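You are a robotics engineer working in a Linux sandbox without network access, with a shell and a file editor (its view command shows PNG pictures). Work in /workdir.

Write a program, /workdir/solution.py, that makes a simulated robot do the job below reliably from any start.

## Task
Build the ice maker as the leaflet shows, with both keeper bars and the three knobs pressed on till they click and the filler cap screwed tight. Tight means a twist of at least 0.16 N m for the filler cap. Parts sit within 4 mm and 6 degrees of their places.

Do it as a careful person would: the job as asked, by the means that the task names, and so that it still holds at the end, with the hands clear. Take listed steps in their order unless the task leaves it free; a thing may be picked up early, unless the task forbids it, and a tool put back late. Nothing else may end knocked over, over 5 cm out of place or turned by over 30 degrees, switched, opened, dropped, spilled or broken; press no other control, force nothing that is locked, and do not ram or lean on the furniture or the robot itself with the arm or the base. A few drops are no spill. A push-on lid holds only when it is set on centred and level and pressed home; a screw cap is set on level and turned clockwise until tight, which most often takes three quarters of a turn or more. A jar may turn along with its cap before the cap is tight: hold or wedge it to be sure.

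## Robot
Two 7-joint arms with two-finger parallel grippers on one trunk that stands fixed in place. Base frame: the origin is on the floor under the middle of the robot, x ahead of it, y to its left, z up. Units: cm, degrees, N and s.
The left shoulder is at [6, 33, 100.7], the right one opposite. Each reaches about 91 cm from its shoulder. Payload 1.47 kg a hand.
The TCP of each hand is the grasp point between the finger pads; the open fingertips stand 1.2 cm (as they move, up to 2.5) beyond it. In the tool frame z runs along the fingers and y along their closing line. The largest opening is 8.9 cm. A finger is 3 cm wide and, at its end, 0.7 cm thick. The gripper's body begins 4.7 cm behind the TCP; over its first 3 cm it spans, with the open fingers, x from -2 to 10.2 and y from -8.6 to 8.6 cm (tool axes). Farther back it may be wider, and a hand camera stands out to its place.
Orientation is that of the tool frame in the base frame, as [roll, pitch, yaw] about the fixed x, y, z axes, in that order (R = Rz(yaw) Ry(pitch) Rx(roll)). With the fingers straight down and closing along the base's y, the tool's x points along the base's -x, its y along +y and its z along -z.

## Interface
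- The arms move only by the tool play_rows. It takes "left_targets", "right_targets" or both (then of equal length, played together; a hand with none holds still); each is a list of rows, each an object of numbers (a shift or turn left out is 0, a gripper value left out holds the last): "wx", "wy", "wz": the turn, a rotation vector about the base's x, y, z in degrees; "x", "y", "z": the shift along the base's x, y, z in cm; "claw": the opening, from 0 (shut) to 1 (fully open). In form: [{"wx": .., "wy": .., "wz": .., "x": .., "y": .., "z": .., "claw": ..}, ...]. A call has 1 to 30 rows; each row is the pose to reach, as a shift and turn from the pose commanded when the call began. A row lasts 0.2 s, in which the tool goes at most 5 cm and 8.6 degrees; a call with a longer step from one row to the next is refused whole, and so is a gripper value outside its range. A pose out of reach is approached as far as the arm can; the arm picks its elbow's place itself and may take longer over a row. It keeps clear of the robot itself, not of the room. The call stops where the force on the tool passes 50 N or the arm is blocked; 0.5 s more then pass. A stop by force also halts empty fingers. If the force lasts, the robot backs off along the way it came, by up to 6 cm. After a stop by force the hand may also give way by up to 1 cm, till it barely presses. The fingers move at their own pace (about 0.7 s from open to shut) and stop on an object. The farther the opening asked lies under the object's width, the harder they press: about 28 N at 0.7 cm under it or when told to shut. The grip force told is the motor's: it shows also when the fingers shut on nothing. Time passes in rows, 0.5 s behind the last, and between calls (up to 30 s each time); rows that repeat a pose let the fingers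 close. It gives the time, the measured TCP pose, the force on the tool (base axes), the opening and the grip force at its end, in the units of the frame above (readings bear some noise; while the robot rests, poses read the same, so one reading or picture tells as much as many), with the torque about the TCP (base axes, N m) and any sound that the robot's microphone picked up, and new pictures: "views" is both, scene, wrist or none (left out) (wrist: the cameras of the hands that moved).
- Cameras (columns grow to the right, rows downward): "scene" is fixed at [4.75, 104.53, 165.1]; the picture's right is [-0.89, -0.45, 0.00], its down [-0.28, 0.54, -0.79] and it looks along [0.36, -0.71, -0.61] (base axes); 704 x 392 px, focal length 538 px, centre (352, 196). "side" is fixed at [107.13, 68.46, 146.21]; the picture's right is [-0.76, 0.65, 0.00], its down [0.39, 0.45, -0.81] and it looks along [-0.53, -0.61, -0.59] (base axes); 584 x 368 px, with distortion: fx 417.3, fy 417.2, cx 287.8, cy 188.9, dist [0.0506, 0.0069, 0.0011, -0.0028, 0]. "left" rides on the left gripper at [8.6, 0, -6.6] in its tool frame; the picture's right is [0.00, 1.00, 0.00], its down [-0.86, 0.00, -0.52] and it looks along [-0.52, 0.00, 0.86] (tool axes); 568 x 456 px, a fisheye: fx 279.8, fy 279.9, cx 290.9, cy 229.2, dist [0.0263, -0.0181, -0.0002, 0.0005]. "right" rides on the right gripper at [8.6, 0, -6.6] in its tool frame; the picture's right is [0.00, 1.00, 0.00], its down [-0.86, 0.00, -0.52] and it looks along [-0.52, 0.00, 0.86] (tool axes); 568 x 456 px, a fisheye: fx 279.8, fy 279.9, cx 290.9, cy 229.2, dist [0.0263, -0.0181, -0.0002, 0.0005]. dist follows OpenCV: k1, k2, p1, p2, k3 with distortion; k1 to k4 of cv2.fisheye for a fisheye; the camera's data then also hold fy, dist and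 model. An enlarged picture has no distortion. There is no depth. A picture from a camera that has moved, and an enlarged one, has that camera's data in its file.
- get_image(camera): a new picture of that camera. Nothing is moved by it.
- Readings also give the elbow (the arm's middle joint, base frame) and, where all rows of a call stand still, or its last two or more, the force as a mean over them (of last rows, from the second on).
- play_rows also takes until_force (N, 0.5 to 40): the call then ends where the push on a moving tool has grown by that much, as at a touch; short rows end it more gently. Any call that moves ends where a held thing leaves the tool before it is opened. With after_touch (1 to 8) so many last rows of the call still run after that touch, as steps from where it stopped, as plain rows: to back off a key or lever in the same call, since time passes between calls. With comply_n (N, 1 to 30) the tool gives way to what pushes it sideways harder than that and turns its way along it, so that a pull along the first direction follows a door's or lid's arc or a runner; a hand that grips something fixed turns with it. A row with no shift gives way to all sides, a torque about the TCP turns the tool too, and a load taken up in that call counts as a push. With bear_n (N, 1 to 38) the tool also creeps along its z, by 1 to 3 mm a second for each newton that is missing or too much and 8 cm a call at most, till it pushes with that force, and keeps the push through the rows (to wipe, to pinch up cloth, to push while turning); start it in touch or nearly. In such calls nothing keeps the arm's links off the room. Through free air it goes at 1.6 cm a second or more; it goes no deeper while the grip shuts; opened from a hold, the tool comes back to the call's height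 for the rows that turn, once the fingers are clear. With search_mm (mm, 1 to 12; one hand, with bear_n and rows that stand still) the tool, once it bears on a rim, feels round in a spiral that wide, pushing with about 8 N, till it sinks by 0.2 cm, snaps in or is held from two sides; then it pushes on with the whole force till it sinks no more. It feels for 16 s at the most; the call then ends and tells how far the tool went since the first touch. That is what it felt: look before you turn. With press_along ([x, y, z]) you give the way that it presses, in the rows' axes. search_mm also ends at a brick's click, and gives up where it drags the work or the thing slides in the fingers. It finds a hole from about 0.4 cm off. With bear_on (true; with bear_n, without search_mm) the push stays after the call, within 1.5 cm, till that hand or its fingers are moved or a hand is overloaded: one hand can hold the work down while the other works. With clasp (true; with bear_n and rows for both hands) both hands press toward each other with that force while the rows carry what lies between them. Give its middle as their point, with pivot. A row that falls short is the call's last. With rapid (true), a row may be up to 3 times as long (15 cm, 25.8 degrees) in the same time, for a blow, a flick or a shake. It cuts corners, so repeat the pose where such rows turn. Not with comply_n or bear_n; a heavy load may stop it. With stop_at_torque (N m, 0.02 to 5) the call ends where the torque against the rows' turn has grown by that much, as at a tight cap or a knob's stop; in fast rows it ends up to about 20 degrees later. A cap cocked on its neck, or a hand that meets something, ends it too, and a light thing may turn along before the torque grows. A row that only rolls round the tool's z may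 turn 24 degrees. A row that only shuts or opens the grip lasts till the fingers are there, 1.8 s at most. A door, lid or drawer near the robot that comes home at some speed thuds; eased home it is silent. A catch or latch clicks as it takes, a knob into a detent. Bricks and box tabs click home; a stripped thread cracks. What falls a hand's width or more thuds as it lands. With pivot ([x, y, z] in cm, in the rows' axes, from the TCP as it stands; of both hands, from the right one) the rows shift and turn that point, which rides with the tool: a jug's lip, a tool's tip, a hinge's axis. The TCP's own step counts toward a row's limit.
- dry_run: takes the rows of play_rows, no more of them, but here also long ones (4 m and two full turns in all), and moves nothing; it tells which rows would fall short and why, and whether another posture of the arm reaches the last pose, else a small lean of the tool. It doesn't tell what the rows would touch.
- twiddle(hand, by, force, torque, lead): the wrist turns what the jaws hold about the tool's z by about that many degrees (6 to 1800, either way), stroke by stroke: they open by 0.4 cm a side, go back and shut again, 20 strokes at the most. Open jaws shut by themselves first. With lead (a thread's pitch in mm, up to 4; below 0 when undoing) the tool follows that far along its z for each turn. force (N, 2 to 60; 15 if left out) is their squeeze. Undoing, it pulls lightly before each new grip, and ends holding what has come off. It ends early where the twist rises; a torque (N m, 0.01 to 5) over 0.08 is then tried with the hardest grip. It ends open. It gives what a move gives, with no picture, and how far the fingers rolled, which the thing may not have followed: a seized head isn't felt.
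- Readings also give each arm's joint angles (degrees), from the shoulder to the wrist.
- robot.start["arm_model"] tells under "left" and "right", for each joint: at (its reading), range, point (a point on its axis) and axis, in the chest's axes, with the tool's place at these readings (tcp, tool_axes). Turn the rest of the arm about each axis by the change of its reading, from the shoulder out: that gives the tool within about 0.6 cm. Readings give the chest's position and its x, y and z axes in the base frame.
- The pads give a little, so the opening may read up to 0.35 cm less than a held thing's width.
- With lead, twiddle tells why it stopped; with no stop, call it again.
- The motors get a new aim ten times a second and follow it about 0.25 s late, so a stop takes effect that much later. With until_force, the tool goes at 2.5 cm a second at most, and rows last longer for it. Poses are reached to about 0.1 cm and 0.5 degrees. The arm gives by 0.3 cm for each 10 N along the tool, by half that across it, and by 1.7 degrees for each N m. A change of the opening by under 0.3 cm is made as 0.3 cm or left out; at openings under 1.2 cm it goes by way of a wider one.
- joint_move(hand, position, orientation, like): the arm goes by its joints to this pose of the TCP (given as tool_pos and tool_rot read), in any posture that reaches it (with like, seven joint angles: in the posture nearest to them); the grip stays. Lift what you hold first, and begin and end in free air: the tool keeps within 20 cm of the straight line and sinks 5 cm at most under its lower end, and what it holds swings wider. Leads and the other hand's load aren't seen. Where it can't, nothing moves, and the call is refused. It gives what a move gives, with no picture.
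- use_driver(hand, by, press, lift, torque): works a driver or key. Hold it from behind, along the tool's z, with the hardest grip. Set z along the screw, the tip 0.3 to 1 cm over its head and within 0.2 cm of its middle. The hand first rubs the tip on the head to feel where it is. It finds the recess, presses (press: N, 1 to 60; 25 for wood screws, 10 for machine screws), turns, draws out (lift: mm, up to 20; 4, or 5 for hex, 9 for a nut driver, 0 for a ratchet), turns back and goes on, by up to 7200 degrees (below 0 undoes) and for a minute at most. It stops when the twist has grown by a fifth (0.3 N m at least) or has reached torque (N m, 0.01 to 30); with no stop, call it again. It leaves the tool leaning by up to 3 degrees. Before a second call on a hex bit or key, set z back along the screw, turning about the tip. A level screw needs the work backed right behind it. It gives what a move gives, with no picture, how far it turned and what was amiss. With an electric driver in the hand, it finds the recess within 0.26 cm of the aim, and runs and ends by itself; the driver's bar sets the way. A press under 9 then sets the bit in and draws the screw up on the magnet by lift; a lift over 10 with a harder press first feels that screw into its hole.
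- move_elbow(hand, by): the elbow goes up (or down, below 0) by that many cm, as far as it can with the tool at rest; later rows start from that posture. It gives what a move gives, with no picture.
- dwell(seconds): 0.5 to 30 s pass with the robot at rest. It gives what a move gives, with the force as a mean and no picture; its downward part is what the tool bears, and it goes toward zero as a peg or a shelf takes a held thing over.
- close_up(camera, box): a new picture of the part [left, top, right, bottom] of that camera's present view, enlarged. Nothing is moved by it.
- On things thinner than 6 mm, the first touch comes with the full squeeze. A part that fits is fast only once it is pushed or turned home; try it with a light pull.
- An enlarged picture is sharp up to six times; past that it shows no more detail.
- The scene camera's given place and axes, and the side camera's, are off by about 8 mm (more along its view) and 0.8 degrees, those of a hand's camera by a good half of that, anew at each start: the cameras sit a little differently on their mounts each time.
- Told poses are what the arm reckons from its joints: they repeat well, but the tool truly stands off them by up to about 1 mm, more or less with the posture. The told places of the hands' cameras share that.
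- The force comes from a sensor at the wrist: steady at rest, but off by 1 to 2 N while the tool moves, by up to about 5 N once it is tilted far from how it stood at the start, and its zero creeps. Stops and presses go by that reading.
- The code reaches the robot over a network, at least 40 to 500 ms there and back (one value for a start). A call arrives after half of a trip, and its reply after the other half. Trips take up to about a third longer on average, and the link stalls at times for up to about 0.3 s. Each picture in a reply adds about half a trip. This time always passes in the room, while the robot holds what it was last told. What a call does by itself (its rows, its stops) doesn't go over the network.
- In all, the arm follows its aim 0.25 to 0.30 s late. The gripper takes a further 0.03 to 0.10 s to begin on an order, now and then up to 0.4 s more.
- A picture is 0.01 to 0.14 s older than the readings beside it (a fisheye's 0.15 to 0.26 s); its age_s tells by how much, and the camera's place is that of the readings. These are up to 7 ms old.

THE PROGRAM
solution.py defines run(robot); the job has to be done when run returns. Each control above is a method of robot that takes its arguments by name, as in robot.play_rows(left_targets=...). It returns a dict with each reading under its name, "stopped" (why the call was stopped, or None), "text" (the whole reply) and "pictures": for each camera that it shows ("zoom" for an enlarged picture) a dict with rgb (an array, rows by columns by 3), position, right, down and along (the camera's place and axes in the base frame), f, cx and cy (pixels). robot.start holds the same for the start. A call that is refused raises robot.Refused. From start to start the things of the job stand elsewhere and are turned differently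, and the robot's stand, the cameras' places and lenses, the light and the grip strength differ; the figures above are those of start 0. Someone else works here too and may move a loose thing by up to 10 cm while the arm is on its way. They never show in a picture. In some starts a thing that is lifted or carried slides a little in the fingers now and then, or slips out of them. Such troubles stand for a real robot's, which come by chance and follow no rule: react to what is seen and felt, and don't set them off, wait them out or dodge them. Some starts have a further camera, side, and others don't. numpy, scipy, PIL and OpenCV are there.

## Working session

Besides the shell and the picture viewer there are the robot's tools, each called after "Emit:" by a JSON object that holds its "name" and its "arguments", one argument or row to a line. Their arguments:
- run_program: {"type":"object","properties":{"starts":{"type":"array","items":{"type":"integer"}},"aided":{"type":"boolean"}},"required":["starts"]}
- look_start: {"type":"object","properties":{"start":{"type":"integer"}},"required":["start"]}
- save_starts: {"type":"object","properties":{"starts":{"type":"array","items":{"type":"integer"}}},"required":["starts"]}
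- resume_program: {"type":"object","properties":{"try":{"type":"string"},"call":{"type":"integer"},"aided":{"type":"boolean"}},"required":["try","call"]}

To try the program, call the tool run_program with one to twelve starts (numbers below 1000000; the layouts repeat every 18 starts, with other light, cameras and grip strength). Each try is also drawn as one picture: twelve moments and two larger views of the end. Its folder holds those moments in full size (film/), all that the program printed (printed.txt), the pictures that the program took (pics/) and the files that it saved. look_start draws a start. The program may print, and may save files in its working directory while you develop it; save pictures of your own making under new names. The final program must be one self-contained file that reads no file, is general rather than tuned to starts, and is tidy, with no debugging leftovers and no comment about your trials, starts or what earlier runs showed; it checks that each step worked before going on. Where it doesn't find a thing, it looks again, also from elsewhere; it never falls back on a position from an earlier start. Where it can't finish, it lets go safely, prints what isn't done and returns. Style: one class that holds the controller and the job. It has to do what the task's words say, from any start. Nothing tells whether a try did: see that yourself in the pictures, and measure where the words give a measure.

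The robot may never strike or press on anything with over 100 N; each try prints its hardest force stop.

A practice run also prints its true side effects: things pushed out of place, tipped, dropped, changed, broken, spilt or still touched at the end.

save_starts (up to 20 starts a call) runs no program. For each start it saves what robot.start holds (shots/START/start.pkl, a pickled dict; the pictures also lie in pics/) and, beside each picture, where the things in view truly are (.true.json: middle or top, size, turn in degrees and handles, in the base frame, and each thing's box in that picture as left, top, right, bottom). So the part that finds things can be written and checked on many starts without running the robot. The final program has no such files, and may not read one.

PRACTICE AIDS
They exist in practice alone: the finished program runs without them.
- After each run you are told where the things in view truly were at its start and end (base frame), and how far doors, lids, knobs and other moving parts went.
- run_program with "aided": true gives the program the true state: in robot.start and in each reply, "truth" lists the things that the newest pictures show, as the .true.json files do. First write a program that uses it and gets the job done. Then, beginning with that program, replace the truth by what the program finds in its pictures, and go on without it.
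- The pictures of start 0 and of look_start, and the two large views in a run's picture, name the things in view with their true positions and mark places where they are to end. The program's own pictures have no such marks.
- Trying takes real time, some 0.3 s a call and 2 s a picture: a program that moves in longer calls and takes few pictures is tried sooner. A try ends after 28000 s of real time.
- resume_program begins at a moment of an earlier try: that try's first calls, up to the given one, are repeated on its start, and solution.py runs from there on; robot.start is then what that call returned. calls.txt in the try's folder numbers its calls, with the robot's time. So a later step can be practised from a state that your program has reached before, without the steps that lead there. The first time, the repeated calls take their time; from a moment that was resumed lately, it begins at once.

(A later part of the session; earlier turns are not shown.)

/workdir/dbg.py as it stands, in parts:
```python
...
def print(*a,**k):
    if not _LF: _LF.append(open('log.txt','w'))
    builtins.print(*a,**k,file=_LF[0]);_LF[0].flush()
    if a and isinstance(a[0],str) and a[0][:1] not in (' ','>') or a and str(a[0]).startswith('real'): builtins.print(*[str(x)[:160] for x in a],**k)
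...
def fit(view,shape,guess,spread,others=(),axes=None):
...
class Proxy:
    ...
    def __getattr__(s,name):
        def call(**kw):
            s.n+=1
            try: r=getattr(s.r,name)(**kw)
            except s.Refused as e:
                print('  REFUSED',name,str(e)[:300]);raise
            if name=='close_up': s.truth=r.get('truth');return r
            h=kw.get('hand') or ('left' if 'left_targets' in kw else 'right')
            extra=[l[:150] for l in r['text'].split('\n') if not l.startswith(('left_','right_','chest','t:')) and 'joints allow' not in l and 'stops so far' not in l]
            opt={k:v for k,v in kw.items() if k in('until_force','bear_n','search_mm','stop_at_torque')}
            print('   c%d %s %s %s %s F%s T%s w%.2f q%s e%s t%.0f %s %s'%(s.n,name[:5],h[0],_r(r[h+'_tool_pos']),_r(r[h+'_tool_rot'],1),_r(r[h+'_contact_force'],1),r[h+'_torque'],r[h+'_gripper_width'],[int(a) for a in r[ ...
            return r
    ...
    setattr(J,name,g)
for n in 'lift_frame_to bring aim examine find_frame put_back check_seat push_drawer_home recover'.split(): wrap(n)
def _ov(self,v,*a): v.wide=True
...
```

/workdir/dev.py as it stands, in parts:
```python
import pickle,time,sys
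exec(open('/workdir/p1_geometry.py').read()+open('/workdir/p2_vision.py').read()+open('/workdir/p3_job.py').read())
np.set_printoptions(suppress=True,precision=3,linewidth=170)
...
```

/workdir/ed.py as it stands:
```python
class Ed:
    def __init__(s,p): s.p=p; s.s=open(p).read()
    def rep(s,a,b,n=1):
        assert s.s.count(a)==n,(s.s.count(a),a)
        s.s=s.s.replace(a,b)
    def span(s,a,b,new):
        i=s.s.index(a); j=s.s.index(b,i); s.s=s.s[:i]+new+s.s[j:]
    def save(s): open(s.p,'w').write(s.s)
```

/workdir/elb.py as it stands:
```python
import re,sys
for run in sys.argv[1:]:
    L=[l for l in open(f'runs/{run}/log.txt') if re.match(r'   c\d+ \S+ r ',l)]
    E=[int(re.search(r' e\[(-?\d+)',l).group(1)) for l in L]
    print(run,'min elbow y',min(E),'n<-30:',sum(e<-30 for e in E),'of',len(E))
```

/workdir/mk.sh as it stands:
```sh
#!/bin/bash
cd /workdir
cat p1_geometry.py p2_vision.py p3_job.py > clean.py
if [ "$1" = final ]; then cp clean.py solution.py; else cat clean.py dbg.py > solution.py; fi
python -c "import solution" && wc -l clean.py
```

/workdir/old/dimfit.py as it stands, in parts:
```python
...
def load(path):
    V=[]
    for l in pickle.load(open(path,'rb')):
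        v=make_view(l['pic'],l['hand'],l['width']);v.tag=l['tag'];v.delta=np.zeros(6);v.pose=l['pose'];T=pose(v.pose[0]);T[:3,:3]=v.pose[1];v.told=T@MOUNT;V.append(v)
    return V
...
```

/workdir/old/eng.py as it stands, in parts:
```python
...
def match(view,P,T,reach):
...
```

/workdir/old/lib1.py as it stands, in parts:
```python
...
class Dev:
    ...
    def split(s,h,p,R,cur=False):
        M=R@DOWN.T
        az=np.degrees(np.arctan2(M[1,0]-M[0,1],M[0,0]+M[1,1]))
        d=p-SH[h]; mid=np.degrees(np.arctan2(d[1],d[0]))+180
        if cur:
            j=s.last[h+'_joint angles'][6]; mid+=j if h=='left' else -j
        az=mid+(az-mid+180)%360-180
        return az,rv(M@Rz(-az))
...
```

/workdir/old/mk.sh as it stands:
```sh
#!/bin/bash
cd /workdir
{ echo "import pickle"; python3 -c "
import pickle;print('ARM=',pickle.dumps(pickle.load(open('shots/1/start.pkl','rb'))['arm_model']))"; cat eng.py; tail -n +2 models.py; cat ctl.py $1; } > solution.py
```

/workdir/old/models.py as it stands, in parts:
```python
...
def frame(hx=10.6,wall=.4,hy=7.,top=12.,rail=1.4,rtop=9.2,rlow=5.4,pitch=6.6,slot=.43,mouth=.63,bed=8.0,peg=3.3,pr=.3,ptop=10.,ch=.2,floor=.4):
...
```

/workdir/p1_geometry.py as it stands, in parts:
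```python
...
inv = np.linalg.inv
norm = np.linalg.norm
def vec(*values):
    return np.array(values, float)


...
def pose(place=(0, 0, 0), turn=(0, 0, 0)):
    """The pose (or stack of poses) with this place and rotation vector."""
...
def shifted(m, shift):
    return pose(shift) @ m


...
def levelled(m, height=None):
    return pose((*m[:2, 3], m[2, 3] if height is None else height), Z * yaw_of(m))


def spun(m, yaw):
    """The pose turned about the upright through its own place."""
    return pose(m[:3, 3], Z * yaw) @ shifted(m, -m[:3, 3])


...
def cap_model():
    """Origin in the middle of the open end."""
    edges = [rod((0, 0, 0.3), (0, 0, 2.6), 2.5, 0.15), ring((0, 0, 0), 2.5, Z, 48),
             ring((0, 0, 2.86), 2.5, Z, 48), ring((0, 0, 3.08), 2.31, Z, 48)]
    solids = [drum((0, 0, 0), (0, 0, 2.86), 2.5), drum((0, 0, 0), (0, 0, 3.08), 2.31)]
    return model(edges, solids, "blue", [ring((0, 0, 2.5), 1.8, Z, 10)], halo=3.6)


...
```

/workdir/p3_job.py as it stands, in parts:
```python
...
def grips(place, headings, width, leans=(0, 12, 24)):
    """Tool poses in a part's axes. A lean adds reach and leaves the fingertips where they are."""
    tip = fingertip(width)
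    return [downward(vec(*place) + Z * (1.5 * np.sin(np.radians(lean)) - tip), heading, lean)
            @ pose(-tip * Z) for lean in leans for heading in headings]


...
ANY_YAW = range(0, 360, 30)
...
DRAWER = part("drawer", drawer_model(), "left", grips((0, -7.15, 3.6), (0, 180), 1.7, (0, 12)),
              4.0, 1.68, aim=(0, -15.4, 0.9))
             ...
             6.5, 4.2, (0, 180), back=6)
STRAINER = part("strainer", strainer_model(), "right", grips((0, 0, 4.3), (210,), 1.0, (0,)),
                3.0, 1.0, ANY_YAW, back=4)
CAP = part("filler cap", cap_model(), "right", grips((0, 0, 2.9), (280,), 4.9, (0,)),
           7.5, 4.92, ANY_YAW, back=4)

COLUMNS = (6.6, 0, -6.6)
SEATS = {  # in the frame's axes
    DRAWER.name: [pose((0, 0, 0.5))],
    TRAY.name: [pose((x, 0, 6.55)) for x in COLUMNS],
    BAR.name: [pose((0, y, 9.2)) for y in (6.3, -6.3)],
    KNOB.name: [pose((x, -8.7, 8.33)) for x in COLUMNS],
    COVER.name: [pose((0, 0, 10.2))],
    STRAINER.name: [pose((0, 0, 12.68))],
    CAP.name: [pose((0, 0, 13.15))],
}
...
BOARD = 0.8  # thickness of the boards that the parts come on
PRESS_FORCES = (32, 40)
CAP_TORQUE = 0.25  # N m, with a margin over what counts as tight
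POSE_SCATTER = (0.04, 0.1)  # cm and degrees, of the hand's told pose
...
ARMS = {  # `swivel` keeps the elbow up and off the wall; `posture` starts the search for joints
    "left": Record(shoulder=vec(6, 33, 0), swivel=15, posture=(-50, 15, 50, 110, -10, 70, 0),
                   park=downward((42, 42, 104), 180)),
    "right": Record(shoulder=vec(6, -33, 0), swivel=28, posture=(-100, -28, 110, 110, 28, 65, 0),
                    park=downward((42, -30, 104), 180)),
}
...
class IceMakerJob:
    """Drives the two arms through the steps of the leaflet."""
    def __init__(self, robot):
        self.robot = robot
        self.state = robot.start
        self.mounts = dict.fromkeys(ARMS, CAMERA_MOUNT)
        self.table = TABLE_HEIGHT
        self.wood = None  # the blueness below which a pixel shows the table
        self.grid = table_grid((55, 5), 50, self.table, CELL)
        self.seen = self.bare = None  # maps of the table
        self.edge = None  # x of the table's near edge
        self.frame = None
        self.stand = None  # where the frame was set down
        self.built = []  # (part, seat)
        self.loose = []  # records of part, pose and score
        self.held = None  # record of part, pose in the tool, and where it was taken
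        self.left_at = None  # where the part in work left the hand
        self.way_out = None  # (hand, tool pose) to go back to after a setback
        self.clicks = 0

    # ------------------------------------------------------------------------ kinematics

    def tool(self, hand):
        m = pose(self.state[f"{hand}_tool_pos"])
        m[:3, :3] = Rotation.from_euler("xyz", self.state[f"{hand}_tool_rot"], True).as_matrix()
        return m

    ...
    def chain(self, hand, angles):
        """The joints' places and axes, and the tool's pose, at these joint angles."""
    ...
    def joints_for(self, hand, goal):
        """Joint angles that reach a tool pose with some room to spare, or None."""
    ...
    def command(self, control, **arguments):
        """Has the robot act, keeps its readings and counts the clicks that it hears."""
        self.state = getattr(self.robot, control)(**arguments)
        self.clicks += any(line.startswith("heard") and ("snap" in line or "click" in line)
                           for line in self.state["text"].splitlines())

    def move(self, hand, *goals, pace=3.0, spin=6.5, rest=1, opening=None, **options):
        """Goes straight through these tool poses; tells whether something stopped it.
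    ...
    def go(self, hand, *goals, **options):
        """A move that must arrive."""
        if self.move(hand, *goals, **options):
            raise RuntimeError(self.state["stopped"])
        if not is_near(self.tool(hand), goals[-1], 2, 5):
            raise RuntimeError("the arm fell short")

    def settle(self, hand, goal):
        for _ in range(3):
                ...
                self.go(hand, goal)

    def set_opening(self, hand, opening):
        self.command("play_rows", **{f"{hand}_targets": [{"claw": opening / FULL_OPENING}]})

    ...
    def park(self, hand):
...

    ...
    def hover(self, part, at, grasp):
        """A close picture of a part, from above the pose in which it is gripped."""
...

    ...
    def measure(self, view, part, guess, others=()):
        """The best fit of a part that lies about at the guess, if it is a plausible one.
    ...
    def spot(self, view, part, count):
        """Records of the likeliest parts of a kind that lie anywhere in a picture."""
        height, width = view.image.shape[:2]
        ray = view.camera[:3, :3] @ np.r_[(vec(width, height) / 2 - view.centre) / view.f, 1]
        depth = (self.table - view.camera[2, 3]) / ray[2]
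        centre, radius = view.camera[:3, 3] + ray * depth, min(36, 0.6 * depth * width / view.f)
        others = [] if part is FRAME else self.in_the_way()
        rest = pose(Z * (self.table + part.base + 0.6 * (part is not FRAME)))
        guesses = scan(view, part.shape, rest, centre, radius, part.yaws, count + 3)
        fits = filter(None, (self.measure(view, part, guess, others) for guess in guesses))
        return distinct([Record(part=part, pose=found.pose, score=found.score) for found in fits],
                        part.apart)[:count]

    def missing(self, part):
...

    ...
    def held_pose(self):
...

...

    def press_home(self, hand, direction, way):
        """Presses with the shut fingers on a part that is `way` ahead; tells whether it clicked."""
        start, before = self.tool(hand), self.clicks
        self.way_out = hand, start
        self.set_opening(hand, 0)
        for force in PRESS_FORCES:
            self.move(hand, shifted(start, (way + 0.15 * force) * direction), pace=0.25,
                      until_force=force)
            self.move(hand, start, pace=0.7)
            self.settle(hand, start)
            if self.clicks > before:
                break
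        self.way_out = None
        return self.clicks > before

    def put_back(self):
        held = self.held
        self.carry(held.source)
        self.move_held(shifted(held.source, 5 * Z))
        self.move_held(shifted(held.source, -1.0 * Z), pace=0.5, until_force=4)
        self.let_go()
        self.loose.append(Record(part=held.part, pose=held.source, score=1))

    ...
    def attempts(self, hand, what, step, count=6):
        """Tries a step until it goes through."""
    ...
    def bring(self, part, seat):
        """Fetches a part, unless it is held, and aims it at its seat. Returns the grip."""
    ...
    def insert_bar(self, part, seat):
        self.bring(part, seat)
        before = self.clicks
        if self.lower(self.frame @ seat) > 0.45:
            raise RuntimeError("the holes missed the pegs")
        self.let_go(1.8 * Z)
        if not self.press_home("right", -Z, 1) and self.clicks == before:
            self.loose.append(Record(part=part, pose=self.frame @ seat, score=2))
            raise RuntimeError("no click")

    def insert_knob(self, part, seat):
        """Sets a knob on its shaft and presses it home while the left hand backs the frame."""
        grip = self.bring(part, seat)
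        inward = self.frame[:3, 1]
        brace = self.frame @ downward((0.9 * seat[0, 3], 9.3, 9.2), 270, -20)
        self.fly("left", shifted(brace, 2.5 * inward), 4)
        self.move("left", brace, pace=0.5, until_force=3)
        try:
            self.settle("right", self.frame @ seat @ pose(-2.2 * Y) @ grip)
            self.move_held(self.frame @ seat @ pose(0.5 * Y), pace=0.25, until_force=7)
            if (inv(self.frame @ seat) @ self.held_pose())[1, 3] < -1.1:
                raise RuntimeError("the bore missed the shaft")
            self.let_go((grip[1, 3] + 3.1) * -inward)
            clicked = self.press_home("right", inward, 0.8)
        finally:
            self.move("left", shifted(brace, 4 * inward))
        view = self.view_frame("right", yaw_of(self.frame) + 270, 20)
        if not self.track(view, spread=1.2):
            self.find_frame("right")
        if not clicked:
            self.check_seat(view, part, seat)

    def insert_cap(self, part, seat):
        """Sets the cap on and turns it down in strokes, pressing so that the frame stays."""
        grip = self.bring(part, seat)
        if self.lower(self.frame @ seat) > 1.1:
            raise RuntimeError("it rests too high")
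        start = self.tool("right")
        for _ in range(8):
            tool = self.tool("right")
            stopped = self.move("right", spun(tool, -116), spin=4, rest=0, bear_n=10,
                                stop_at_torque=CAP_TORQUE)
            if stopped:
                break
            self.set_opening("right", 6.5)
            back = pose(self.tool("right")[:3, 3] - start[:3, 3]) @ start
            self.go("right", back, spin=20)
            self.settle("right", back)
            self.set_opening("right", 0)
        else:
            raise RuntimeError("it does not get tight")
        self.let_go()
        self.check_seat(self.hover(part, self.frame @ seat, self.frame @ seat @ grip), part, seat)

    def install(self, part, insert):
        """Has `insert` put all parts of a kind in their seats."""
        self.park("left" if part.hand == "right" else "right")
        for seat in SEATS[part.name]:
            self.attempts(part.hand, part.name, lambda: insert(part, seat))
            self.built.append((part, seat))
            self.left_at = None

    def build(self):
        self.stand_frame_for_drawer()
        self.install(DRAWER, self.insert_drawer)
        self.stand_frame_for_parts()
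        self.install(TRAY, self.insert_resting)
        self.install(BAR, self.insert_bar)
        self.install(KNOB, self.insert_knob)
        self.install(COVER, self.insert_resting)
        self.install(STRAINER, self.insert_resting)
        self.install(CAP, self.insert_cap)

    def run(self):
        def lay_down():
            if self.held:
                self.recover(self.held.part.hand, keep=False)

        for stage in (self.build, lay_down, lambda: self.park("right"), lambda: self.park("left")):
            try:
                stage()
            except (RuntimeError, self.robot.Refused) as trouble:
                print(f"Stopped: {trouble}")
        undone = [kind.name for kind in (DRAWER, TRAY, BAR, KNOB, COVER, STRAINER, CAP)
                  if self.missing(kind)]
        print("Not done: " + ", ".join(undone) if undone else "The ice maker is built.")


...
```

```bash
cd /workdir && cp p3_job.py old/p3_018.py && cat > /tmp/e.py <<'EOF'
from ed import Ed
e=Ed('p3_job.py')
e.rep('''grips((0, 0, 4.3), (210,), 1.0, (0,)),''','''grips((0, 0, 4.3), (215,), 1.0),''')
e.rep('''CAP = part("filler cap", cap_model(), "right", grips((0, 0, 2.9), (280,), 4.9, (0,)),
           7.5, 4.92, ANY_YAW, back=4)
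''','''CAP = part("filler cap", cap_model(), "right", grips((0, 0, 2.9), (215,), 4.9),
           7.5, 4.92, ANY_YAW, back=4)
CAP_ON_NECK = part(CAP.name, CAP.shape, "left", grips((0, 0, 2.9), (205,), 4.9, (0,)), 6.5, 4.92)
''')
e.rep('CAP.name: [pose((0, 0, 13.15))],','CAP.name: [pose((0, 0, 13.75))],  # before it is turned down')
e.rep('PRESS_FORCES = (32, 40)\n','PRESS_FORCE = 37  # at which a press without a click is given up\n')
e.rep('swivel=28, posture=(-100, -28, 110, 110, 28, 65, 0)','swivel=45, posture=(-100, -40, 110, 110, 40, 70, 0)')
e.rep('''        self.clicks = 0

''','''        self.clicks = 0
        self.cap_tight = False

''')
e.rep('''    def set_opening(self, hand, opening):''','''    def nudge(self, **shifts):
        """Shifts the aims of the named hands, however far a load holds the hands off them."""
        n = int(max(map(norm, shifts.values())) / 0.3) + 1
        shares = np.minimum(np.arange(1, n + 3) / n, 1)
        self.command("play_rows", **{
            f"{hand}_targets": [dict(zip("xyz", (share * shift).tolist())) for share in shares]
            for hand, shift in shifts.items()})

    def set_opening(self, hand, opening):''')
e.rep('''        fits = filter(None, (self.measure(view, part, guess, others) for guess in guesses))
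''','''        if part is DRAWER:  # its model also matches the frame's walls
            guesses = [guess for guess in guesses if norm((guess - self.frame)[:2, 3]) > 9]
        fits = filter(None, (self.measure(view, part, guess, others) for guess in guesses))
''')
e.span('''    def press_home(self''','''    def put_back''','''    def press_home(self, way, **steps):
        """Presses with the shut right fingers on a part that lies at `way`, harder by these steps
        of the hands, and eases off again. Tells whether it clicked."""
        before = self.clicks
        self.way_out = "right", self.tool("right")
        self.set_opening("right", 0)
        unloaded = vec(*self.state["right_contact_force"])
        self.nudge(right=way)
        for count in range(1, 13):
            self.nudge(**steps)
            force = norm(unloaded - self.state["right_contact_force"])
            if self.clicks > before or force > PRESS_FORCE or self.state["stopped"]:
                break
        if not self.state["stopped"]:
            self.nudge(**{hand: -count * step for hand, step in steps.items()})
        self.move(*self.way_out, pace=1)
        self.way_out = None
        return self.clicks > before

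''')
e.rep('if not self.press_home("right", -Z, 1) and','if not self.press_home(-1.0 * Z, right=-0.35 * Z) and')
e.rep('clicked = self.press_home("right", inward, 0.8)','clicked = self.press_home(inward, right=0.4 * inward, left=-0.45 * inward)')
e.rep('''            if (inv(self.frame @ seat) @ self.held_pose())[1, 3] < -1.1:
                raise RuntimeError("the bore missed the shaft")
''','''            if way_left() > 1.1:
                self.move("right", rest=6, bear_n=9, search_mm=3, press_along=inward.tolist())
            if way_left() > 1.1:
                raise RuntimeError("the bore missed the shaft")
''')
e.rep('''backs the frame."""
        grip = self.bring(part, seat)
''','''backs the frame."""
        def way_left():
            return (self.frame @ seat - self.held_pose())[:3, 3] @ inward

        grip = self.bring(part, seat)
''')
e.span('''    def insert_cap(self''','''    def install(''','''    def screw_cap(self):
        """Turns the cap down in strokes, pressing so that the frame does not turn along."""
        def twist():
            return self.state["left_torque"][2] - unloaded

        self.park("right")
        part, grip = CAP_ON_NECK, CAP_ON_NECK.grips[0]
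        at = self.frame @ SEATS[CAP.name][0]
        found = fit(self.hover(part, at, at @ grip), part.shape, at, (0.4, 0.4, 0.3, 2, 2, 0.1))
        if not found or found.agreement < 0.6:
            raise RuntimeError("it is not to be seen on the neck")
        start = levelled(found.pose) @ grip
        self.go("left", shifted(start, 4 * Z))
        self.way_out = "left", self.tool("left")
        self.go("left", start, until_force=5)
        for _ in range(9):
            self.settle("left", start)
            unloaded = self.state["left_torque"][2]
            self.set_opening("left", 0)
            if self.move("left", spun(self.tool("left"), -116), spin=4, rest=0, bear_n=10,
                         stop_at_torque=CAP_TORQUE / 2):
                for _ in range(15):
                    self.command("play_rows", left_targets=[{"wz": -1.5}] * 3, bear_n=12)
                    if twist() > CAP_TORQUE:
                        self.cap_tight = True
                        break
            start = pose((self.tool("left") - start)[:3, 3]) @ start
            self.set_opening("left", part.opening)
            if self.cap_tight:
                break
            self.go("left", start, spin=20)
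        else:
            raise RuntimeError("it does not get tight")
        self.way_out = None
        self.move("left", shifted(self.tool("left"), 6 * Z))

''')
e.rep('''        self.install(CAP, self.insert_cap)
''','''        self.install(CAP, self.insert_resting)
        self.attempts("left", "screwing the cap", self.screw_cap, count=3)
''')
e.rep('''                  if self.missing(kind)]
''','''                  if self.missing(kind)] + ["screwing the cap tight"] * (not self.cap_tight)
''')
e.save()
e=Ed('dbg.py')
e.rep("h=kw.get('hand') or ('left' if 'left_targets' in kw else 'right')","h=kw.get('hand') or ('right' if 'right_targets' in kw else 'left')")
e.rep("check_seat push_drawer_home recover'","check_seat push_drawer_home recover screw_cap'")
e.save()
EOF
python /tmp/e.py && ./mk.sh && cat > t3.py <<'EOF'
# are all logged right-hand poses still reachable with the present ARMS settings?
from dev import *
import re,ast
for run in sys.argv[1:]:
    st=pickle.load(open(f'shots/{int(run.split("start")[1])%18}/start.pkl','rb'))
    class R: start=st
    J=IceMakerJob(R);bad=[];n=0;E=[]
    for l in open(f'runs/{run}/log.txt'):
        m=re.match(r'   c(\d+) \S+ r (\[.*?\]) (\[.*?\])',l)
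        if not m or int(m[1])%2: continue
        T=pose(ast.literal_eval(m[2]));T[:3,:3]=Rotation.from_euler('xyz',ast.literal_eval(m[3]),True).as_matrix();n+=1
        q=J.joints_for('right',T)
        if q is None: bad.append((m[1],m[2],m[3]))
        else: E.append(np.r_[J.chain('right',q)[0][3],q])
    print(run,n,bad);print(np.min(E,0).round(),np.max(E,0).round())
EOF
python t3.py 018_start15 018_start11 018_start9 017_start12 017_start7
```

```text
1571 clean.py
018_start15 117 []
[ -11.  -21.  116.  -81.  -51.  -85.   64.   22.   46. -116.] [ 22.  -8. 125. 105.  54. 108. 159.  89.  91. 116.]
018_start11 140 []
[  -4.  -23.  111.  -89.  -49.  -91.   46.   31.   41. -119.] [ 32.  -9. 125.  99.  64.  99. 148.  87.  93. 106.]
018_start9 147 []
[  -5.  -23.  109.  -89.  -47.  -89.   32.   30.   37. -119.] [ 32.  -8. 125. 105.  67. 101. 144.  91.  96. 114.]
017_start12 109 []
[ -10.  -21.  117.  -89.  -48.  -91.   78.   25.   40. -130.] [ 25.  -8. 125. 103.  51. 105. 158.  91.  88. 111.]
017_start7 83 []
[   2.  -27.  110.  -87.  -43.  -85.   54.   31.   37. -126.] [ 33.  -9. 125.  92.  66.  99. 126.  88.  93. 102.]
```

Emit:
{"name": "run_program", "arguments": {
  "starts": [22,27,30,28],
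  "aided": true
}}

```text
start 22: the program ran to its end; ended at 795 s after 412 calls; force stops 0; side effects: none; picture: runs/019_start22/film.png
truly, at the start (base frame, cm): ice maker frame middle [64.6, 16.2, 80.0], turned -4.0 degrees; ice drawer middle [51.4, 43.9, 77.0], turned -100.0 degrees; ice tray middle [68.1, -9.2, 76.5], turned -90.0 degrees; ice tray middle [68.1, -18.0, 76.5], turned -90.0 degrees; ice tray middle [68.1, -26.8, 76.5], turned -90.0 degrees; ice maker cover middle [69.1, 40.8, 76.8], turned -100.0 degrees; water strainer middle [46.5, -23.0, 76.3], turned -90.0 degrees; keeper bar middle [56.6, -18.0, 75.4], turned -90.0 degrees; keeper bar middle [52.8, -8.6, 75.4], turned -94.0 degrees; twist knob middle [46.2, -6.2, 76.2], turned -90.0 degrees; twist knob middle [46.2, -11.8, 76.2], turned -90.0 degrees; twist knob middle [46.2, -17.4, 76.2], turned -90.0 degrees; filler cap middle [46.5, -29.4, 76.3], turned -90.0 degrees; ice maker parts board middle [60.0, -18.0, 74.5], turned -90.0 degrees
truly, at the end (base frame, cm): ice maker frame middle [52.7, 11.2, 80.0], turned -1.0 degrees; ice drawer middle [52.7, 10.3, 76.7], turned -1.0 degrees; ice tray middle [59.2, 10.0, 82.3], turned -1.0 degrees; ice tray middle [52.7, 10.1, 82.3], turned -1.0 degrees; ice tray middle [46.1, 10.2, 82.3], turned -1.0 degrees; ice maker cover middle [52.8, 11.1, 86.2], turned 179.0 degrees; water strainer middle [52.9, 11.1, 88.2], turned -60.0 degrees; keeper bar middle [52.6, 4.9, 83.8], turned 179.0 degrees; keeper bar middle [52.8, 17.5, 83.8], turned -1.0 degrees; twist knob middle [59.1, 2.4, 82.4], turned -1.0 degrees; twist knob middle [52.5, 2.5, 82.4], turned -1.0 degrees; twist knob middle [46.0, 2.6, 82.4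], turned -1.0 degrees; filler cap middle [52.8, 11.1, 88.8], turned 127.0 degrees; ice maker top board middle [60.3, 42.3, 74.4], turned -100.0 degrees; ice maker parts board middle [60.0, -18.0, 74.5], turned -90.0 degrees
The ice maker is built.
real 1665 s, cpu 44 s, pictures 52, calls 412

start 27: the program ran to its end; ended at 733 s after 422 calls; force stops 0; side effects: none; picture: runs/019_start27/film.png
truly, at the start (base frame, cm): ice maker frame middle [68.5, 12.6, 80.0], turned -48.0 degrees; ice drawer middle [56.5, 43.0, 77.0], turned 80.0 degrees; ice tray middle [72.2, -8.8, 76.5], turned -90.0 degrees; ice tray middle [72.3, -17.6, 76.5], turned -90.0 degrees; ice tray middle [72.3, -26.4, 76.5], turned -90.0 degrees; ice maker cover middle [76.1, 40.8, 76.8], turned -93.0 degrees; water strainer middle [50.7, -22.8, 76.3], turned -90.0 degrees; keeper bar middle [60.7, -17.7, 75.4], turned -90.0 degrees; keeper bar middle [56.5, -17.7, 75.4], turned -90.0 degrees; twist knob middle [50.2, -6.0, 76.2], turned -90.0 degrees; twist knob middle [50.3, -11.6, 76.2], turned -90.0 degrees; twist knob middle [50.3, -17.2, 76.2], turned -90.0 degrees; filler cap middle [50.7, -29.2, 76.3], turned -90.0 degrees; ice maker parts board middle [64.1, -17.7, 74.5], turned -90.0 degrees
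truly, at the end (base frame, cm): ice maker frame middle [57.8, 10.8, 80.0], turned 2.0 degrees; ice drawer middle [57.7, 10.0, 76.7], turned 1.0 degrees; ice tray middle [64.4, 10.0, 82.3], turned 2.0 degrees; ice tray middle [57.9, 9.8, 82.3], turned 2.0 degrees; ice tray middle [51.3, 9.5, 82.3], turned 2.0 degrees; ice maker cover middle [57.9, 10.7, 86.2], turned -178.0 degrees; water strainer middle [58.0, 10.7, 88.2], turned -59.0 degrees; keeper bar middle [57.6, 17.1, 83.8], turned -178.0 degrees; keeper bar middle [58.1, 4.5, 83.8], turned -178.0 degrees; twist knob middle [64.7, 2.4, 82.4], turned 2.0 degrees; twist knob middle [58.1, 2.2, 82.4], turned 2.0 degrees; twist knob middle [51.5, 2.0, 82.4], turned 2.0 degrees; filler cap middle [57.9, 10.7, 88.8], turned 131.0 degrees; ice maker top board middle [67.2, 41.3, 74.4], turned -93.0 degrees; ice maker parts board middle [64.1, -17.7, 74.5], turned -90.0 degrees
The ice maker is built.
real 1594 s, cpu 52 s, pictures 54, calls 422

start 30: the program ran to its end; ended at 824 s after 455 calls; force stops 0; side effects: none; picture: runs/019_start30/film.png
truly, at the start (base frame, cm): ice maker frame middle [49.9, 5.8, 80.0], turned 38.0 degrees; ice drawer middle [37.4, 35.2, 77.0], turned 96.0 degrees; ice tray middle [58.1, -19.2, 76.5], turned -90.0 degrees; ice tray middle [58.1, -28.0, 76.5], turned -90.0 degrees; ice tray middle [58.1, -36.8, 76.5], turned -90.0 degrees; ice maker cover middle [58.6, 29.7, 76.8], turned -5.0 degrees; water strainer middle [36.5, -33.0, 76.3], turned -90.0 degrees; keeper bar middle [46.6, -28.0, 75.4], turned -90.0 degrees; keeper bar middle [41.8, -17.8, 75.4], turned 95.0 degrees; twist knob middle [36.2, -16.2, 76.2], turned -90.0 degrees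; twist knob middle [36.2, -21.8, 76.2], turned -90.0 degrees; twist knob middle [36.2, -27.4, 76.2], turned -90.0 degrees; filler cap middle [36.5, -39.4, 76.3], turned -90.0 degrees; ice maker parts board middle [50.0, -28.0, 74.5], turned -90.0 degrees; ice maker top board middle [49.1, 34.4, 74.4], turned -93.0 degrees; ice maker leaflet middle [82.7, -6.6, 87.3], turned -80.0 degrees
truly, at the end (base frame, cm): ice maker frame middle [42.9, 5.5, 80.0], turned -2.0 degrees; ice drawer middle [42.9, 4.6, 76.7], turned -3.0 degrees; ice tray middle [49.5, 4.2, 82.3], turned -2.0 degrees; ice tray middle [42.9, 4.4, 82.3], turned -2.0 degrees; ice tray middle [36.3, 4.7, 82.3], turned -2.0 degrees; ice maker cover middle [43.0, 5.4, 86.2], turned 178.0 degrees; water strainer middle [43.1, 5.5, 88.2], turned -65.0 degrees; keeper bar middle [42.7, -0.8, 83.8], turned 178.0 degrees; keeper bar middle [43.2, 11.8, 83.8], turned -2.0 degrees; twist knob middle [49.2, -3.4, 82.4], turned -2.0 degrees; twist knob middle [42.6, -3.2, 82.4], turned -2.0 degrees; twist knob middle [36.0, -2.9, 82.4], turned -2.0 degrees; filler cap middle [43.0, 5.4, 88.8], turned 156.0 degrees; ice maker parts board middle [50.0, -28.0, 74.5], turned -90.0 degrees; ice maker top board middle [49.1, 34.4, 74.4], turned -93.0 degrees; pepper relish jar middle [44.7, 68.5, 76.1], turned -99.0 degrees
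strainer: it rests too high
strainer: it does not sit in its place
The ice maker is built.
real 1811 s, cpu 49 s, pictures 62, calls 455

start 28: the program ran to its end; ended at 828 s after 457 calls; force stops 0; side effects: none; picture: runs/019_start28/film.png
truly, at the start (base frame, cm): ice maker frame middle [66.9, 12.3, 80.0], turned -85.0 degrees; ice drawer middle [54.0, 41.9, 77.0], turned 83.0 degrees; ice tray middle [71.4, -9.0, 76.5], turned -87.0 degrees; ice tray middle [71.9, -17.8, 76.5], turned -87.0 degrees; ice tray middle [72.4, -26.5, 76.5], turned -87.0 degrees; ice maker cover middle [74.8, 37.3, 76.8], turned -89.0 degrees; water strainer middle [50.6, -23.9, 76.3], turned -87.0 degrees; keeper bar middle [60.4, -18.4, 75.4], turned -87.0 degrees; keeper bar middle [56.2, -18.6, 75.4], turned -87.0 degrees; twist knob middle [49.4, -7.2, 76.2], turned -87.0 degrees; twist knob middle [49.7, -12.8, 76.2], turned -87.0 degrees; twist knob middle [50.0, -18.4, 76.2], turned -87.0 degrees; filler cap middle [50.9, -30.3, 76.3], turned -87.0 degrees; ice maker parts board middle [63.8, -18.2, 74.5], turned -87.0 degrees
truly, at the end (base frame, cm): ice maker frame middle [57.7, 10.7, 80.0], turned 0.0 degrees; ice drawer middle [57.6, 9.8, 76.7], turned 0.0 degrees; ice tray middle [64.3, 9.6, 82.3], turned 0.0 degrees; ice tray middle [57.7, 9.6, 82.3], turned 0.0 degrees; ice tray middle [51.1, 9.5, 82.3], turned 0.0 degrees; ice maker cover middle [57.8, 10.6, 86.2], turned -180.0 degrees; water strainer middle [57.8, 10.6, 88.2], turned -56.0 degrees; keeper bar middle [57.7, 17.0, 83.8], turned -180.0 degrees; keeper bar middle [57.7, 4.4, 83.8], turned -180.0 degrees; twist knob middle [64.3, 2.0, 82.4], turned 0.0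 degrees; twist knob middle [57.8, 2.0, 82.4], turned 0.0 degrees; twist knob middle [51.1, 2.0, 82.4], turned 0.0 degrees; filler cap middle [57.8, 10.6, 88.8], turned 133.0 degrees; ice maker top board middle [65.8, 40.2, 74.4], turned -100.0 degrees; ice maker parts board middle [63.8, -18.2, 74.5], turned -87.0 degrees
moving the frame: it is not where it was
The ice maker is built.
real 1717 s, cpu 51 s, pictures 59, calls 457
```

```bash
cd /workdir && for s in 22 27 30 28; do echo == $s; awk '/> screw_cap/{f=1} f' runs/019_start$s/log.txt | grep -E "bear_n|heard" | sed 's/q\[[^]]*\] e\[[^]]*\]//; s/play_ //; s/, /,/g' | cut -c1-175; done; python elb.py 019_start22 019_start27 019_start30 019_start28
```

```text
== 22
   c371 l [52.6,11.21,90.59] [-179.8,0.3,-91.6] F[-1.2,2.2,7.9] T[-0.02,0.03,0.04] w4.96  t714 {'bear_n': 10,'stop_at_torque': 0.125} 
   c378 l [52.61,11.16,90.45] [180.0,0.2,-91.7] F[-4.3,3.8,11.3] T[-0.04,0.04,0.05] w4.96  t730 {'bear_n': 10,'stop_at_torque': 0.125} 
   c385 l [52.65,11.2,90.35] [179.6,-0.2,-91.3] F[-1.4,2.7,7.8] T[-0.08,0.04,0.05] w4.96  t746 {'bear_n': 10,'stop_at_torque': 0.125} 
   c392 l [52.67,11.13,90.31] [180.0,-0.1,-91.4] F[-3.1,2.0,10.7] T[-0.03,0.02,0.05] w4.93  t762 {'bear_n': 10,'stop_at_torque': 0.125} 
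   c399 l [52.71,11.09,90.28] [180.0,0.1,-32.2] F[-0.6,0.9,1.0] T[0.01,-0.07,-0.13] w4.93  t775 {'bear_n': 10,'stop_at_torque': 0.125} ['stopped in row 16 (left hand): the tor
   c400 l [52.74,11.07,90.28] [180.0,0.1,-33.2] F[-5.0,3.2,12.6] T[0.02,0.1,0.14] w4.93  t776 {'bear_n': 12} 
   c401 l [52.8,11.02,90.27] [-180.0,0.1,-34.6] F[-5.1,4.0,12.7] T[-0.08,0.06,0.15] w4.93  t778 {'bear_n': 12} 
   c402 l [52.79,11.02,90.27] [180.0,0.0,-36.0] F[-2.8,1.8,11.6] T[-0.02,0.04,0.19] w4.93  t779 {'bear_n': 12} 
   c403 l [52.79,11.02,90.27] [180.0,0.0,-37.6] F[-2.9,1.6,11.3] T[0.01,0.04,0.2] w4.93  t781 {'bear_n': 12} 
   c404 l [52.79,11.02,90.27] [180.0,-0.1,-38.7] F[-2.8,1.4,11.6] T[0.02,0.06,0.21] w4.93  t782 {'bear_n': 12} 
   c405 l [52.79,11.02,90.27] [-180.0,-0.1,-40.6] F[-3.0,1.4,11.6] T[0.0,0.05,0.23] w4.93  t784 {'bear_n': 12} 
   c406 l [52.8,11.02,90.27] [180.0,-0.1,-41.7] F[-5.2,1.8,12.4] T[0.0,0.03,0.25] w4.93  t785 {'bear_n': 12} 
   c407 l [52.79,11.02,90.26] [180.0,-0.2,-43.5] F[-2.5,1.3,11.6] T[0.01,0.13,0.27] w4.93  t786 {'bear_n': 12} 
== 27
   c383 l [57.4,11.11,90.48] [179.8,-0.1,-88.6] F[0.1,2.6,9.2] T[-0.03,0.28,0.04] w4.96  t662 {'bear_n': 10,'stop_at_torque': 0.125} 
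   c388 l [57.5,11.01,90.38] [-179.9,-0.1,-88.6] F[-3.0,1.1,9.7] T[0.0,0.15,0.05] w4.91  t674 {'bear_n': 10,'stop_at_torque': 0.125} 
   c395 l [57.65,10.87,90.25] [179.9,-0.1,-88.5] F[-4.7,2.3,10.5] T[-0.18,0.01,0.05] w4.96  t689 {'bear_n': 10,'stop_at_torque': 0.125} 
   c402 l [57.76,10.82,90.14] [179.9,0.3,-88.4] F[-3.8,3.0,8.9] T[-0.07,0.16,0.05] w4.91  t704 {'bear_n': 10,'stop_at_torque': 0.125} 
   c409 l [57.79,10.8,90.12] [180.0,-0.3,-30.9] F[-1.6,1.5,1.4] T[-0.08,-0.06,-0.1] w4.96  t716 {'bear_n': 10,'stop_at_torque': 0.125} ['stopped in row 16 (left hand): the tor
   c410 l [57.87,10.75,90.11] [-179.9,-0.4,-31.7] F[-5.1,2.9,12.4] T[0.0,0.14,0.1] w4.96  t718 {'bear_n': 12} 
   c411 l [57.88,10.75,90.11] [-180.0,-0.4,-32.9] F[-5.2,2.0,12.4] T[0.02,0.19,0.18] w4.96  t719 {'bear_n': 12} 
   c412 l [57.88,10.75,90.11] [-180.0,-0.5,-34.4] F[-4.5,1.9,12.6] T[0.01,0.29,0.18] w4.96  t720 {'bear_n': 12} 
   c413 l [57.88,10.75,90.11] [-180.0,-0.5,-35.8] F[-4.4,1.4,11.1] T[0.0,0.18,0.21] w4.96  t721 {'bear_n': 12} 
   c414 l [57.88,10.75,90.11] [-180.0,-0.5,-37.6] F[-5.1,1.9,12.9] T[-0.02,0.22,0.23] w4.96  t723 {'bear_n': 12} 
   c415 l [57.88,10.75,90.1] [180.0,-0.6,-38.7] F[-5.3,2.0,13.2] T[-0.02,0.19,0.24] w4.96  t724 {'bear_n': 12} 
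   c416 l [57.91,10.74,90.1] [-179.9,-0.5,-40.2] F[-4.9,2.3,13.0] T[-0.19,0.21,0.24] w4.96  t725 {'bear_n': 12} 
   c417 l [57.92,10.73,90.1] [180.0,-0.6,-41.7] F[-3.1,2.3,12.0] T[-0.05,0.19,0.28] w4.96  t726 {'bear_n': 12} 
== 30
   c415 l [42.7,5.76,90.5] [-179.8,-0.3,-93.3] F[-2.5,3.0,11.1] T[0.09,0.09,0.04] w4.95  t750 {'bear_n': 10,'stop_at_torque': 0.125} 
   c422 l [42.74,5.67,90.41] [179.9,-0.1,-93.1] F[-3.4,0.9,11.3] T[0.07,0.1,0.04] w4.91  t765 {'bear_n': 10,'stop_at_torque': 0.125} 
   c429 l [42.83,5.6,90.25] [-179.7,-0.3,-92.8] F[-2.3,2.3,10.7] T[-0.08,0.26,-0.01] w4.91  t780 {'bear_n': 10,'stop_at_torque': 0.125} 
   c436 l [42.9,5.46,90.1] [180.0,-0.1,-93.0] F[-1.2,2.1,10.4] T[0.06,0.09,0.03] w4.95  t796 {'bear_n': 10,'stop_at_torque': 0.125} 
   c442 l [42.94,5.5,90.02] [179.7,0.1,-34.2] F[-1.0,0.9,0.8] T[-0.05,-0.01,-0.15] w4.95  t807 {'bear_n': 10,'stop_at_torque': 0.125} ['stopped in row 16 (left hand): the torq
   c443 l [43.0,5.4,90.0] [179.7,0.0,-35.0] F[-4.6,3.3,13.8] T[0.15,0.09,0.12] w4.95  t808 {'bear_n': 12} 
   c444 l [43.0,5.4,90.0] [179.7,0.0,-36.2] F[-3.3,2.6,11.6] T[0.15,0.1,0.16] w4.95  t809 {'bear_n': 12} 
   c445 l [43.0,5.4,90.0] [179.7,0.0,-37.7] F[-3.2,2.8,11.6] T[0.13,0.09,0.18] w4.95  t810 {'bear_n': 12} 
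   c446 l [43.0,5.39,90.0] [179.7,-0.1,-39.3] F[-4.1,3.6,13.7] T[0.15,0.08,0.2] w4.95  t812 {'bear_n': 12} 
   c447 l [43.01,5.39,90.0] [179.7,-0.1,-40.9] F[-3.2,3.0,11.9] T[0.14,0.07,0.22] w4.95  t813 {'bear_n': 12} 
   c448 l [43.01,5.39,90.0] [179.7,-0.1,-42.3] F[-2.9,3.0,11.8] T[0.13,0.12,0.23] w4.95  t814 {'bear_n': 12} 
   c449 l [43.01,5.39,89.99] [179.7,-0.1,-43.7] F[-3.1,3.0,11.7] T[0.14,0.08,0.24] w4.95  t816 {'bear_n': 12} 
   c450 l [43.01,5.39,89.99] [179.7,-0.1,-45.1] F[-2.8,2.8,12.0] T[0.15,0.13,0.26] w4.95  t817 {'bear_n': 12} 
== 28
   c416 l [57.34,10.98,90.62] [-179.7,-0.1,-90.3] F[-2.2,1.0,10.4] T[0.08,0.15,0.04] w4.91  t746 {'bear_n': 10,'stop_at_torque': 0.125} 
   c422 l [57.46,10.91,90.44] [-179.8,-0.1,-89.9] F[-1.1,1.3,9.6] T[-0.12,0.17,0.04] w4.91  t762 {'bear_n': 10,'stop_at_torque': 0.125} 
   c429 l [57.49,10.9,90.33] [-179.7,0.3,-90.1] F[-2.5,0.9,9.5] T[0.1,0.17,0.03] w4.97  t778 {'bear_n': 10,'stop_at_torque': 0.125} 
   c436 l [57.54,10.76,90.24] [179.7,-0.5,-89.7] F[-5.0,0.4,10.7] T[0.09,0.17,0.04] w4.97  t795 {'bear_n': 10,'stop_at_torque': 0.125} 
   c443 l [57.67,10.66,90.19] [-179.7,-0.3,-30.1] F[-0.1,1.0,0.1] T[0.06,0.0,-0.12] w4.97  t808 {'bear_n': 10,'stop_at_torque': 0.125} ['stopped in row 15 (left hand): the tor
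   c444 l [57.76,10.59,90.19] [-179.6,-0.5,-31.2] F[-4.0,2.2,13.9] T[0.06,0.21,0.12] w4.97  t810 {'bear_n': 12} 
   c445 l [57.76,10.59,90.19] [-179.7,-0.6,-32.5] F[-4.6,1.8,12.6] T[0.09,0.23,0.15] w4.97  t811 {'bear_n': 12} 
   c446 l [57.76,10.59,90.19] [-179.7,-0.5,-34.1] F[-3.3,1.9,11.8] T[-0.01,0.01,0.16] w4.97  t812 {'bear_n': 12} 
   c447 l [57.77,10.59,90.18] [-179.7,-0.5,-35.3] F[-3.5,2.2,12.0] T[-0.05,-0.01,0.17] w4.97  t814 {'bear_n': 12} 
   c448 l [57.77,10.59,90.18] [-179.7,-0.6,-36.7] F[-3.6,1.9,11.8] T[-0.01,-0.03,0.19] w4.97  t815 {'bear_n': 12} 
   c449 l [57.77,10.59,90.18] [-179.7,-0.7,-38.4] F[-2.7,1.5,11.9] T[0.08,0.21,0.21] w4.97  t816 {'bear_n': 12} 
   c450 l [57.77,10.59,90.18] [-179.7,-0.6,-40.0] F[-3.7,2.0,11.8] T[-0.03,-0.05,0.23] w4.97  t818 {'bear_n': 12} 
   c451 l [57.77,10.59,90.18] [-179.7,-0.6,-41.0] F[-3.5,2.1,12.2] T[-0.13,0.12,0.24] w4.97  t819 {'bear_n': 12} 
   c452 l [57.78,10.59,90.17] [-179.6,-0.6,-42.7] F[-3.3,2.1,12.1] T[-0.14,0.16,0.27] w4.97  t820 {'bear_n': 12} 
019_start22 min elbow y -20 n<-30: 0 of 212
019_start27 min elbow y -23 n<-30: 0 of 220
019_start30 min elbow y -35 n<-30: 43 of 243
019_start28 min elbow y -23 n<-30: 0 of 216
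```

```bash
cd /workdir && grep -B14 "PRESS" runs/019_start27/log.txt | sed 's/q\[[^]]*\] e\[[^]]*\]//; s/play_ //; s/, /,/g; s/T\[[^]]*\]//' | cut -c1-120 | sed -n '1,15p;33,47p;65,80p'; for s in 22 27 30 28; do grep -h "heard" runs/019_start$s/log.txt | grep -o -E "F\[[^]]*\]|heard[^']*" | paste -s -d' ' ; done
```

```text
   c177 r [56.65,16.22,88.4] [-179.2,-12.8,0.4] F[0.0,-0.1,-0.9]  w1.39  t321  
   c178 r [56.62,16.3,86.37] [-179.1,-12.5,0.0] F[-0.2,-0.1,-0.5]  w1.39  t324 {'until_force': 4} ["stopped in row 12 (r
  LOWER rest 0.15 rel [-0.01,6.37,9.35]
   c179 r [56.62,16.31,86.38] [-179.1,-12.5,0.0] F[0.0,-0.3,-0.3]  w2.81  t325  
   c180 r [56.67,16.27,88.28] [-179.0,-12.8,-0.1] F[-0.1,0.1,-0.4]  w2.81  t326  
   c181 r [56.67,16.28,88.17] [-179.0,-12.8,-0.1] F[0.0,-0.2,-0.1]  w0.00  t327  
   c182 r [56.6,16.3,87.24] [-179.0,-12.8,-0.1] F[0.2,0.4,0.8]  w0.00  t328  
   c183 r [56.62,16.31,87.23] [-178.9,-12.8,-0.1] F[-0.5,-0.3,5.2]  w0.00  t330  
   c184 r [56.67,16.33,87.24] [-178.9,-12.9,-0.1] F[-1.5,-1.3,8.9]  w0.00  t331  
   c185 r [56.67,16.33,87.23] [-178.8,-13.0,-0.1] F[-1.8,-1.6,13.8]  w0.00  t333  
   c186 r [56.68,16.33,87.22] [-178.7,-13.1,-0.1] F[-2.9,-2.4,17.6]  w0.00  t334  
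   c187 r [56.64,16.31,87.1] [-178.7,-13.0,-0.1] F[-5.0,-4.0,20.6]  w0.00  t336  ['heard: snap']
   c188 r [56.57,16.26,87.25] [-179.0,-12.8,-0.1] F[0.0,-0.3,-0.1]  w0.00  t338  
   c189 r [56.75,16.35,88.27] [-179.0,-12.8,-0.1] F[-0.3,-0.2,-0.6]  w0.00  t339  
  PRESS True
   c226 l [63.08,19.33,83.16] [-179.9,20.0,90.6] F[0.3,0.8,-0.3]  w3.96  t406 {'until_force': 3} 
   c227 r [63.93,-1.23,83.73] [-179.8,-0.6,90.6] F[-0.1,-0.5,-0.5]  w2.72  t408  
   c228 r [64.0,-1.18,83.84] [179.6,-0.4,90.6] F[0.1,0.1,-0.2]  w2.72  t408  
   c229 r [63.91,-1.22,83.85] [-179.8,-0.6,90.1] F[-0.2,0.0,-0.3]  w2.72  t410  
   c230 r [64.04,1.13,83.86] [-179.8,-0.4,90.4] F[-0.5,-4.4,2.9]  w2.72  t413 {'until_force': 7} 
   c231 r [64.04,1.12,83.86] [-179.8,-0.3,90.4] F[0.4,0.2,0.1]  w4.23  t414  
   c232 r [63.97,-1.22,83.8] [-179.8,-0.4,90.4] F[0.0,-0.2,-0.2]  w4.23  t415  
   c233 r [63.97,-1.23,83.78] [-179.8,-0.4,90.4] F[0.0,-0.3,-0.4]  w0.00  t416  
   c234 r [64.11,-0.8,83.79] [-179.8,0.0,90.1] F[-0.2,-6.4,0.1]  w0.00  t418  
   c235 r [64.18,-0.79,83.78] [-179.8,0.2,89.9] F[-0.4,-10.1,0.9]  w0.00  t420  
   c236 r [64.27,-0.74,83.79] [-179.8,0.5,89.7] F[-0.6,-14.6,1.4]  w0.00  t421  
   c237 r [64.47,-0.7,83.85] [-179.9,0.6,89.5] F[-0.2,-18.9,3.0]  w0.00  t422  ['heard: snap']
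   c238 r [64.13,-0.69,83.82] [-179.9,0.0,90.1] F[1.3,-5.2,-0.1]  w0.00  t424  
   c239 r [63.87,-0.92,83.77] [-179.8,-0.6,90.7] F[1.5,-2.2,0.4]  w0.00  t425  
  PRESS True
   c285 l [51.05,20.0,83.19] [-179.9,20.0,92.1] F[0.0,0.1,-0.2]  w3.96  t508 {'until_force': 3} 
   c286 r [51.09,-0.68,83.94] [-179.7,-0.4,91.4] F[0.0,0.3,-0.2]  w2.69  t509  
   c287 r [51.1,-0.79,83.84] [179.8,-0.6,91.9] F[0.1,0.2,-0.5]  w2.69  t510  
   c288 r [51.08,-0.68,83.84] [-179.7,-0.4,91.4] F[0.0,0.4,-0.1]  w2.69  t511  
   c289 r [51.06,1.63,83.91] [179.8,-0.3,91.6] F[0.2,-1.2,0.3]  w2.69  t514 {'until_force': 7} ["stopped in row 12 (righ
   c290 r [51.06,1.64,83.91] [179.8,-0.3,91.6] F[0.2,-0.3,-0.2]  w4.20  t515  
   c291 r [51.1,-1.02,83.89] [179.8,-0.3,91.6] F[-0.2,0.3,-0.3]  w4.20  t516  
   c292 r [51.11,-1.02,83.89] [179.8,-0.3,91.6] F[-0.3,0.3,-0.3]  w0.00  t518  
   c293 r [51.18,-0.37,83.88] [179.8,0.0,91.4] F[-1.1,-5.0,1.1]  w0.00  t520  
   c294 r [51.25,-0.33,83.88] [179.9,0.2,91.2] F[-1.4,-10.0,2.3]  w0.00  t521  
   c295 r [51.36,-0.33,83.9] [179.9,0.5,90.9] F[-0.6,-15.3,2.3]  w0.00  t522  
   c296 r [51.55,-0.32,83.95] [179.8,0.7,90.6] F[-0.3,-20.1,3.8]  w0.00  t524  ['heard: snap']
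   c297 r [51.23,-0.26,83.93] [179.8,-0.1,91.4] F[0.7,-3.6,0.6]  w0.00  t526  
   c298 r [50.98,-0.76,83.81] [179.8,-0.3,91.6] F[0.0,0.2,-0.3]  w0.00  t527  
  PRESS True
F[-6.0, -4.6, 23.7] heard: snap F[-8.1, -3.3, 26.2] heard: snap F[-0.3, -19.8, 3.5] heard: snap F[-2.1, -18.1, 4.4] heard: snap F[-2.2, -20.5, 6.2] heard: snap
F[-5.0, -4.0, 20.6] heard: snap F[-6.8, -2.6, 21.6] heard: snap F[-0.2, -18.9, 3.0] heard: snap F[-0.1, -16.9, 2.0] heard: snap F[-0.3, -20.1, 3.8] heard: snap
F[-2.8, -1.7, 21.1] heard: snap F[-6.9, -3.8, 25.7] heard: snap F[-2.2, -22.0, 8.8] heard: snap F[-2.0, -27.5, 11.1] heard: snap F[-2.2, -25.2, 11.5] heard: snap
F[-3.9, -2.8, 23.5] heard: snap F[-7.8, -2.6, 23.9] heard: snap F[-0.4, -17.6, 3.2] heard: snap F[0.3, -20.2, 3.6] heard: snap F[-2.3, -21.1, 6.2] heard: snap
```

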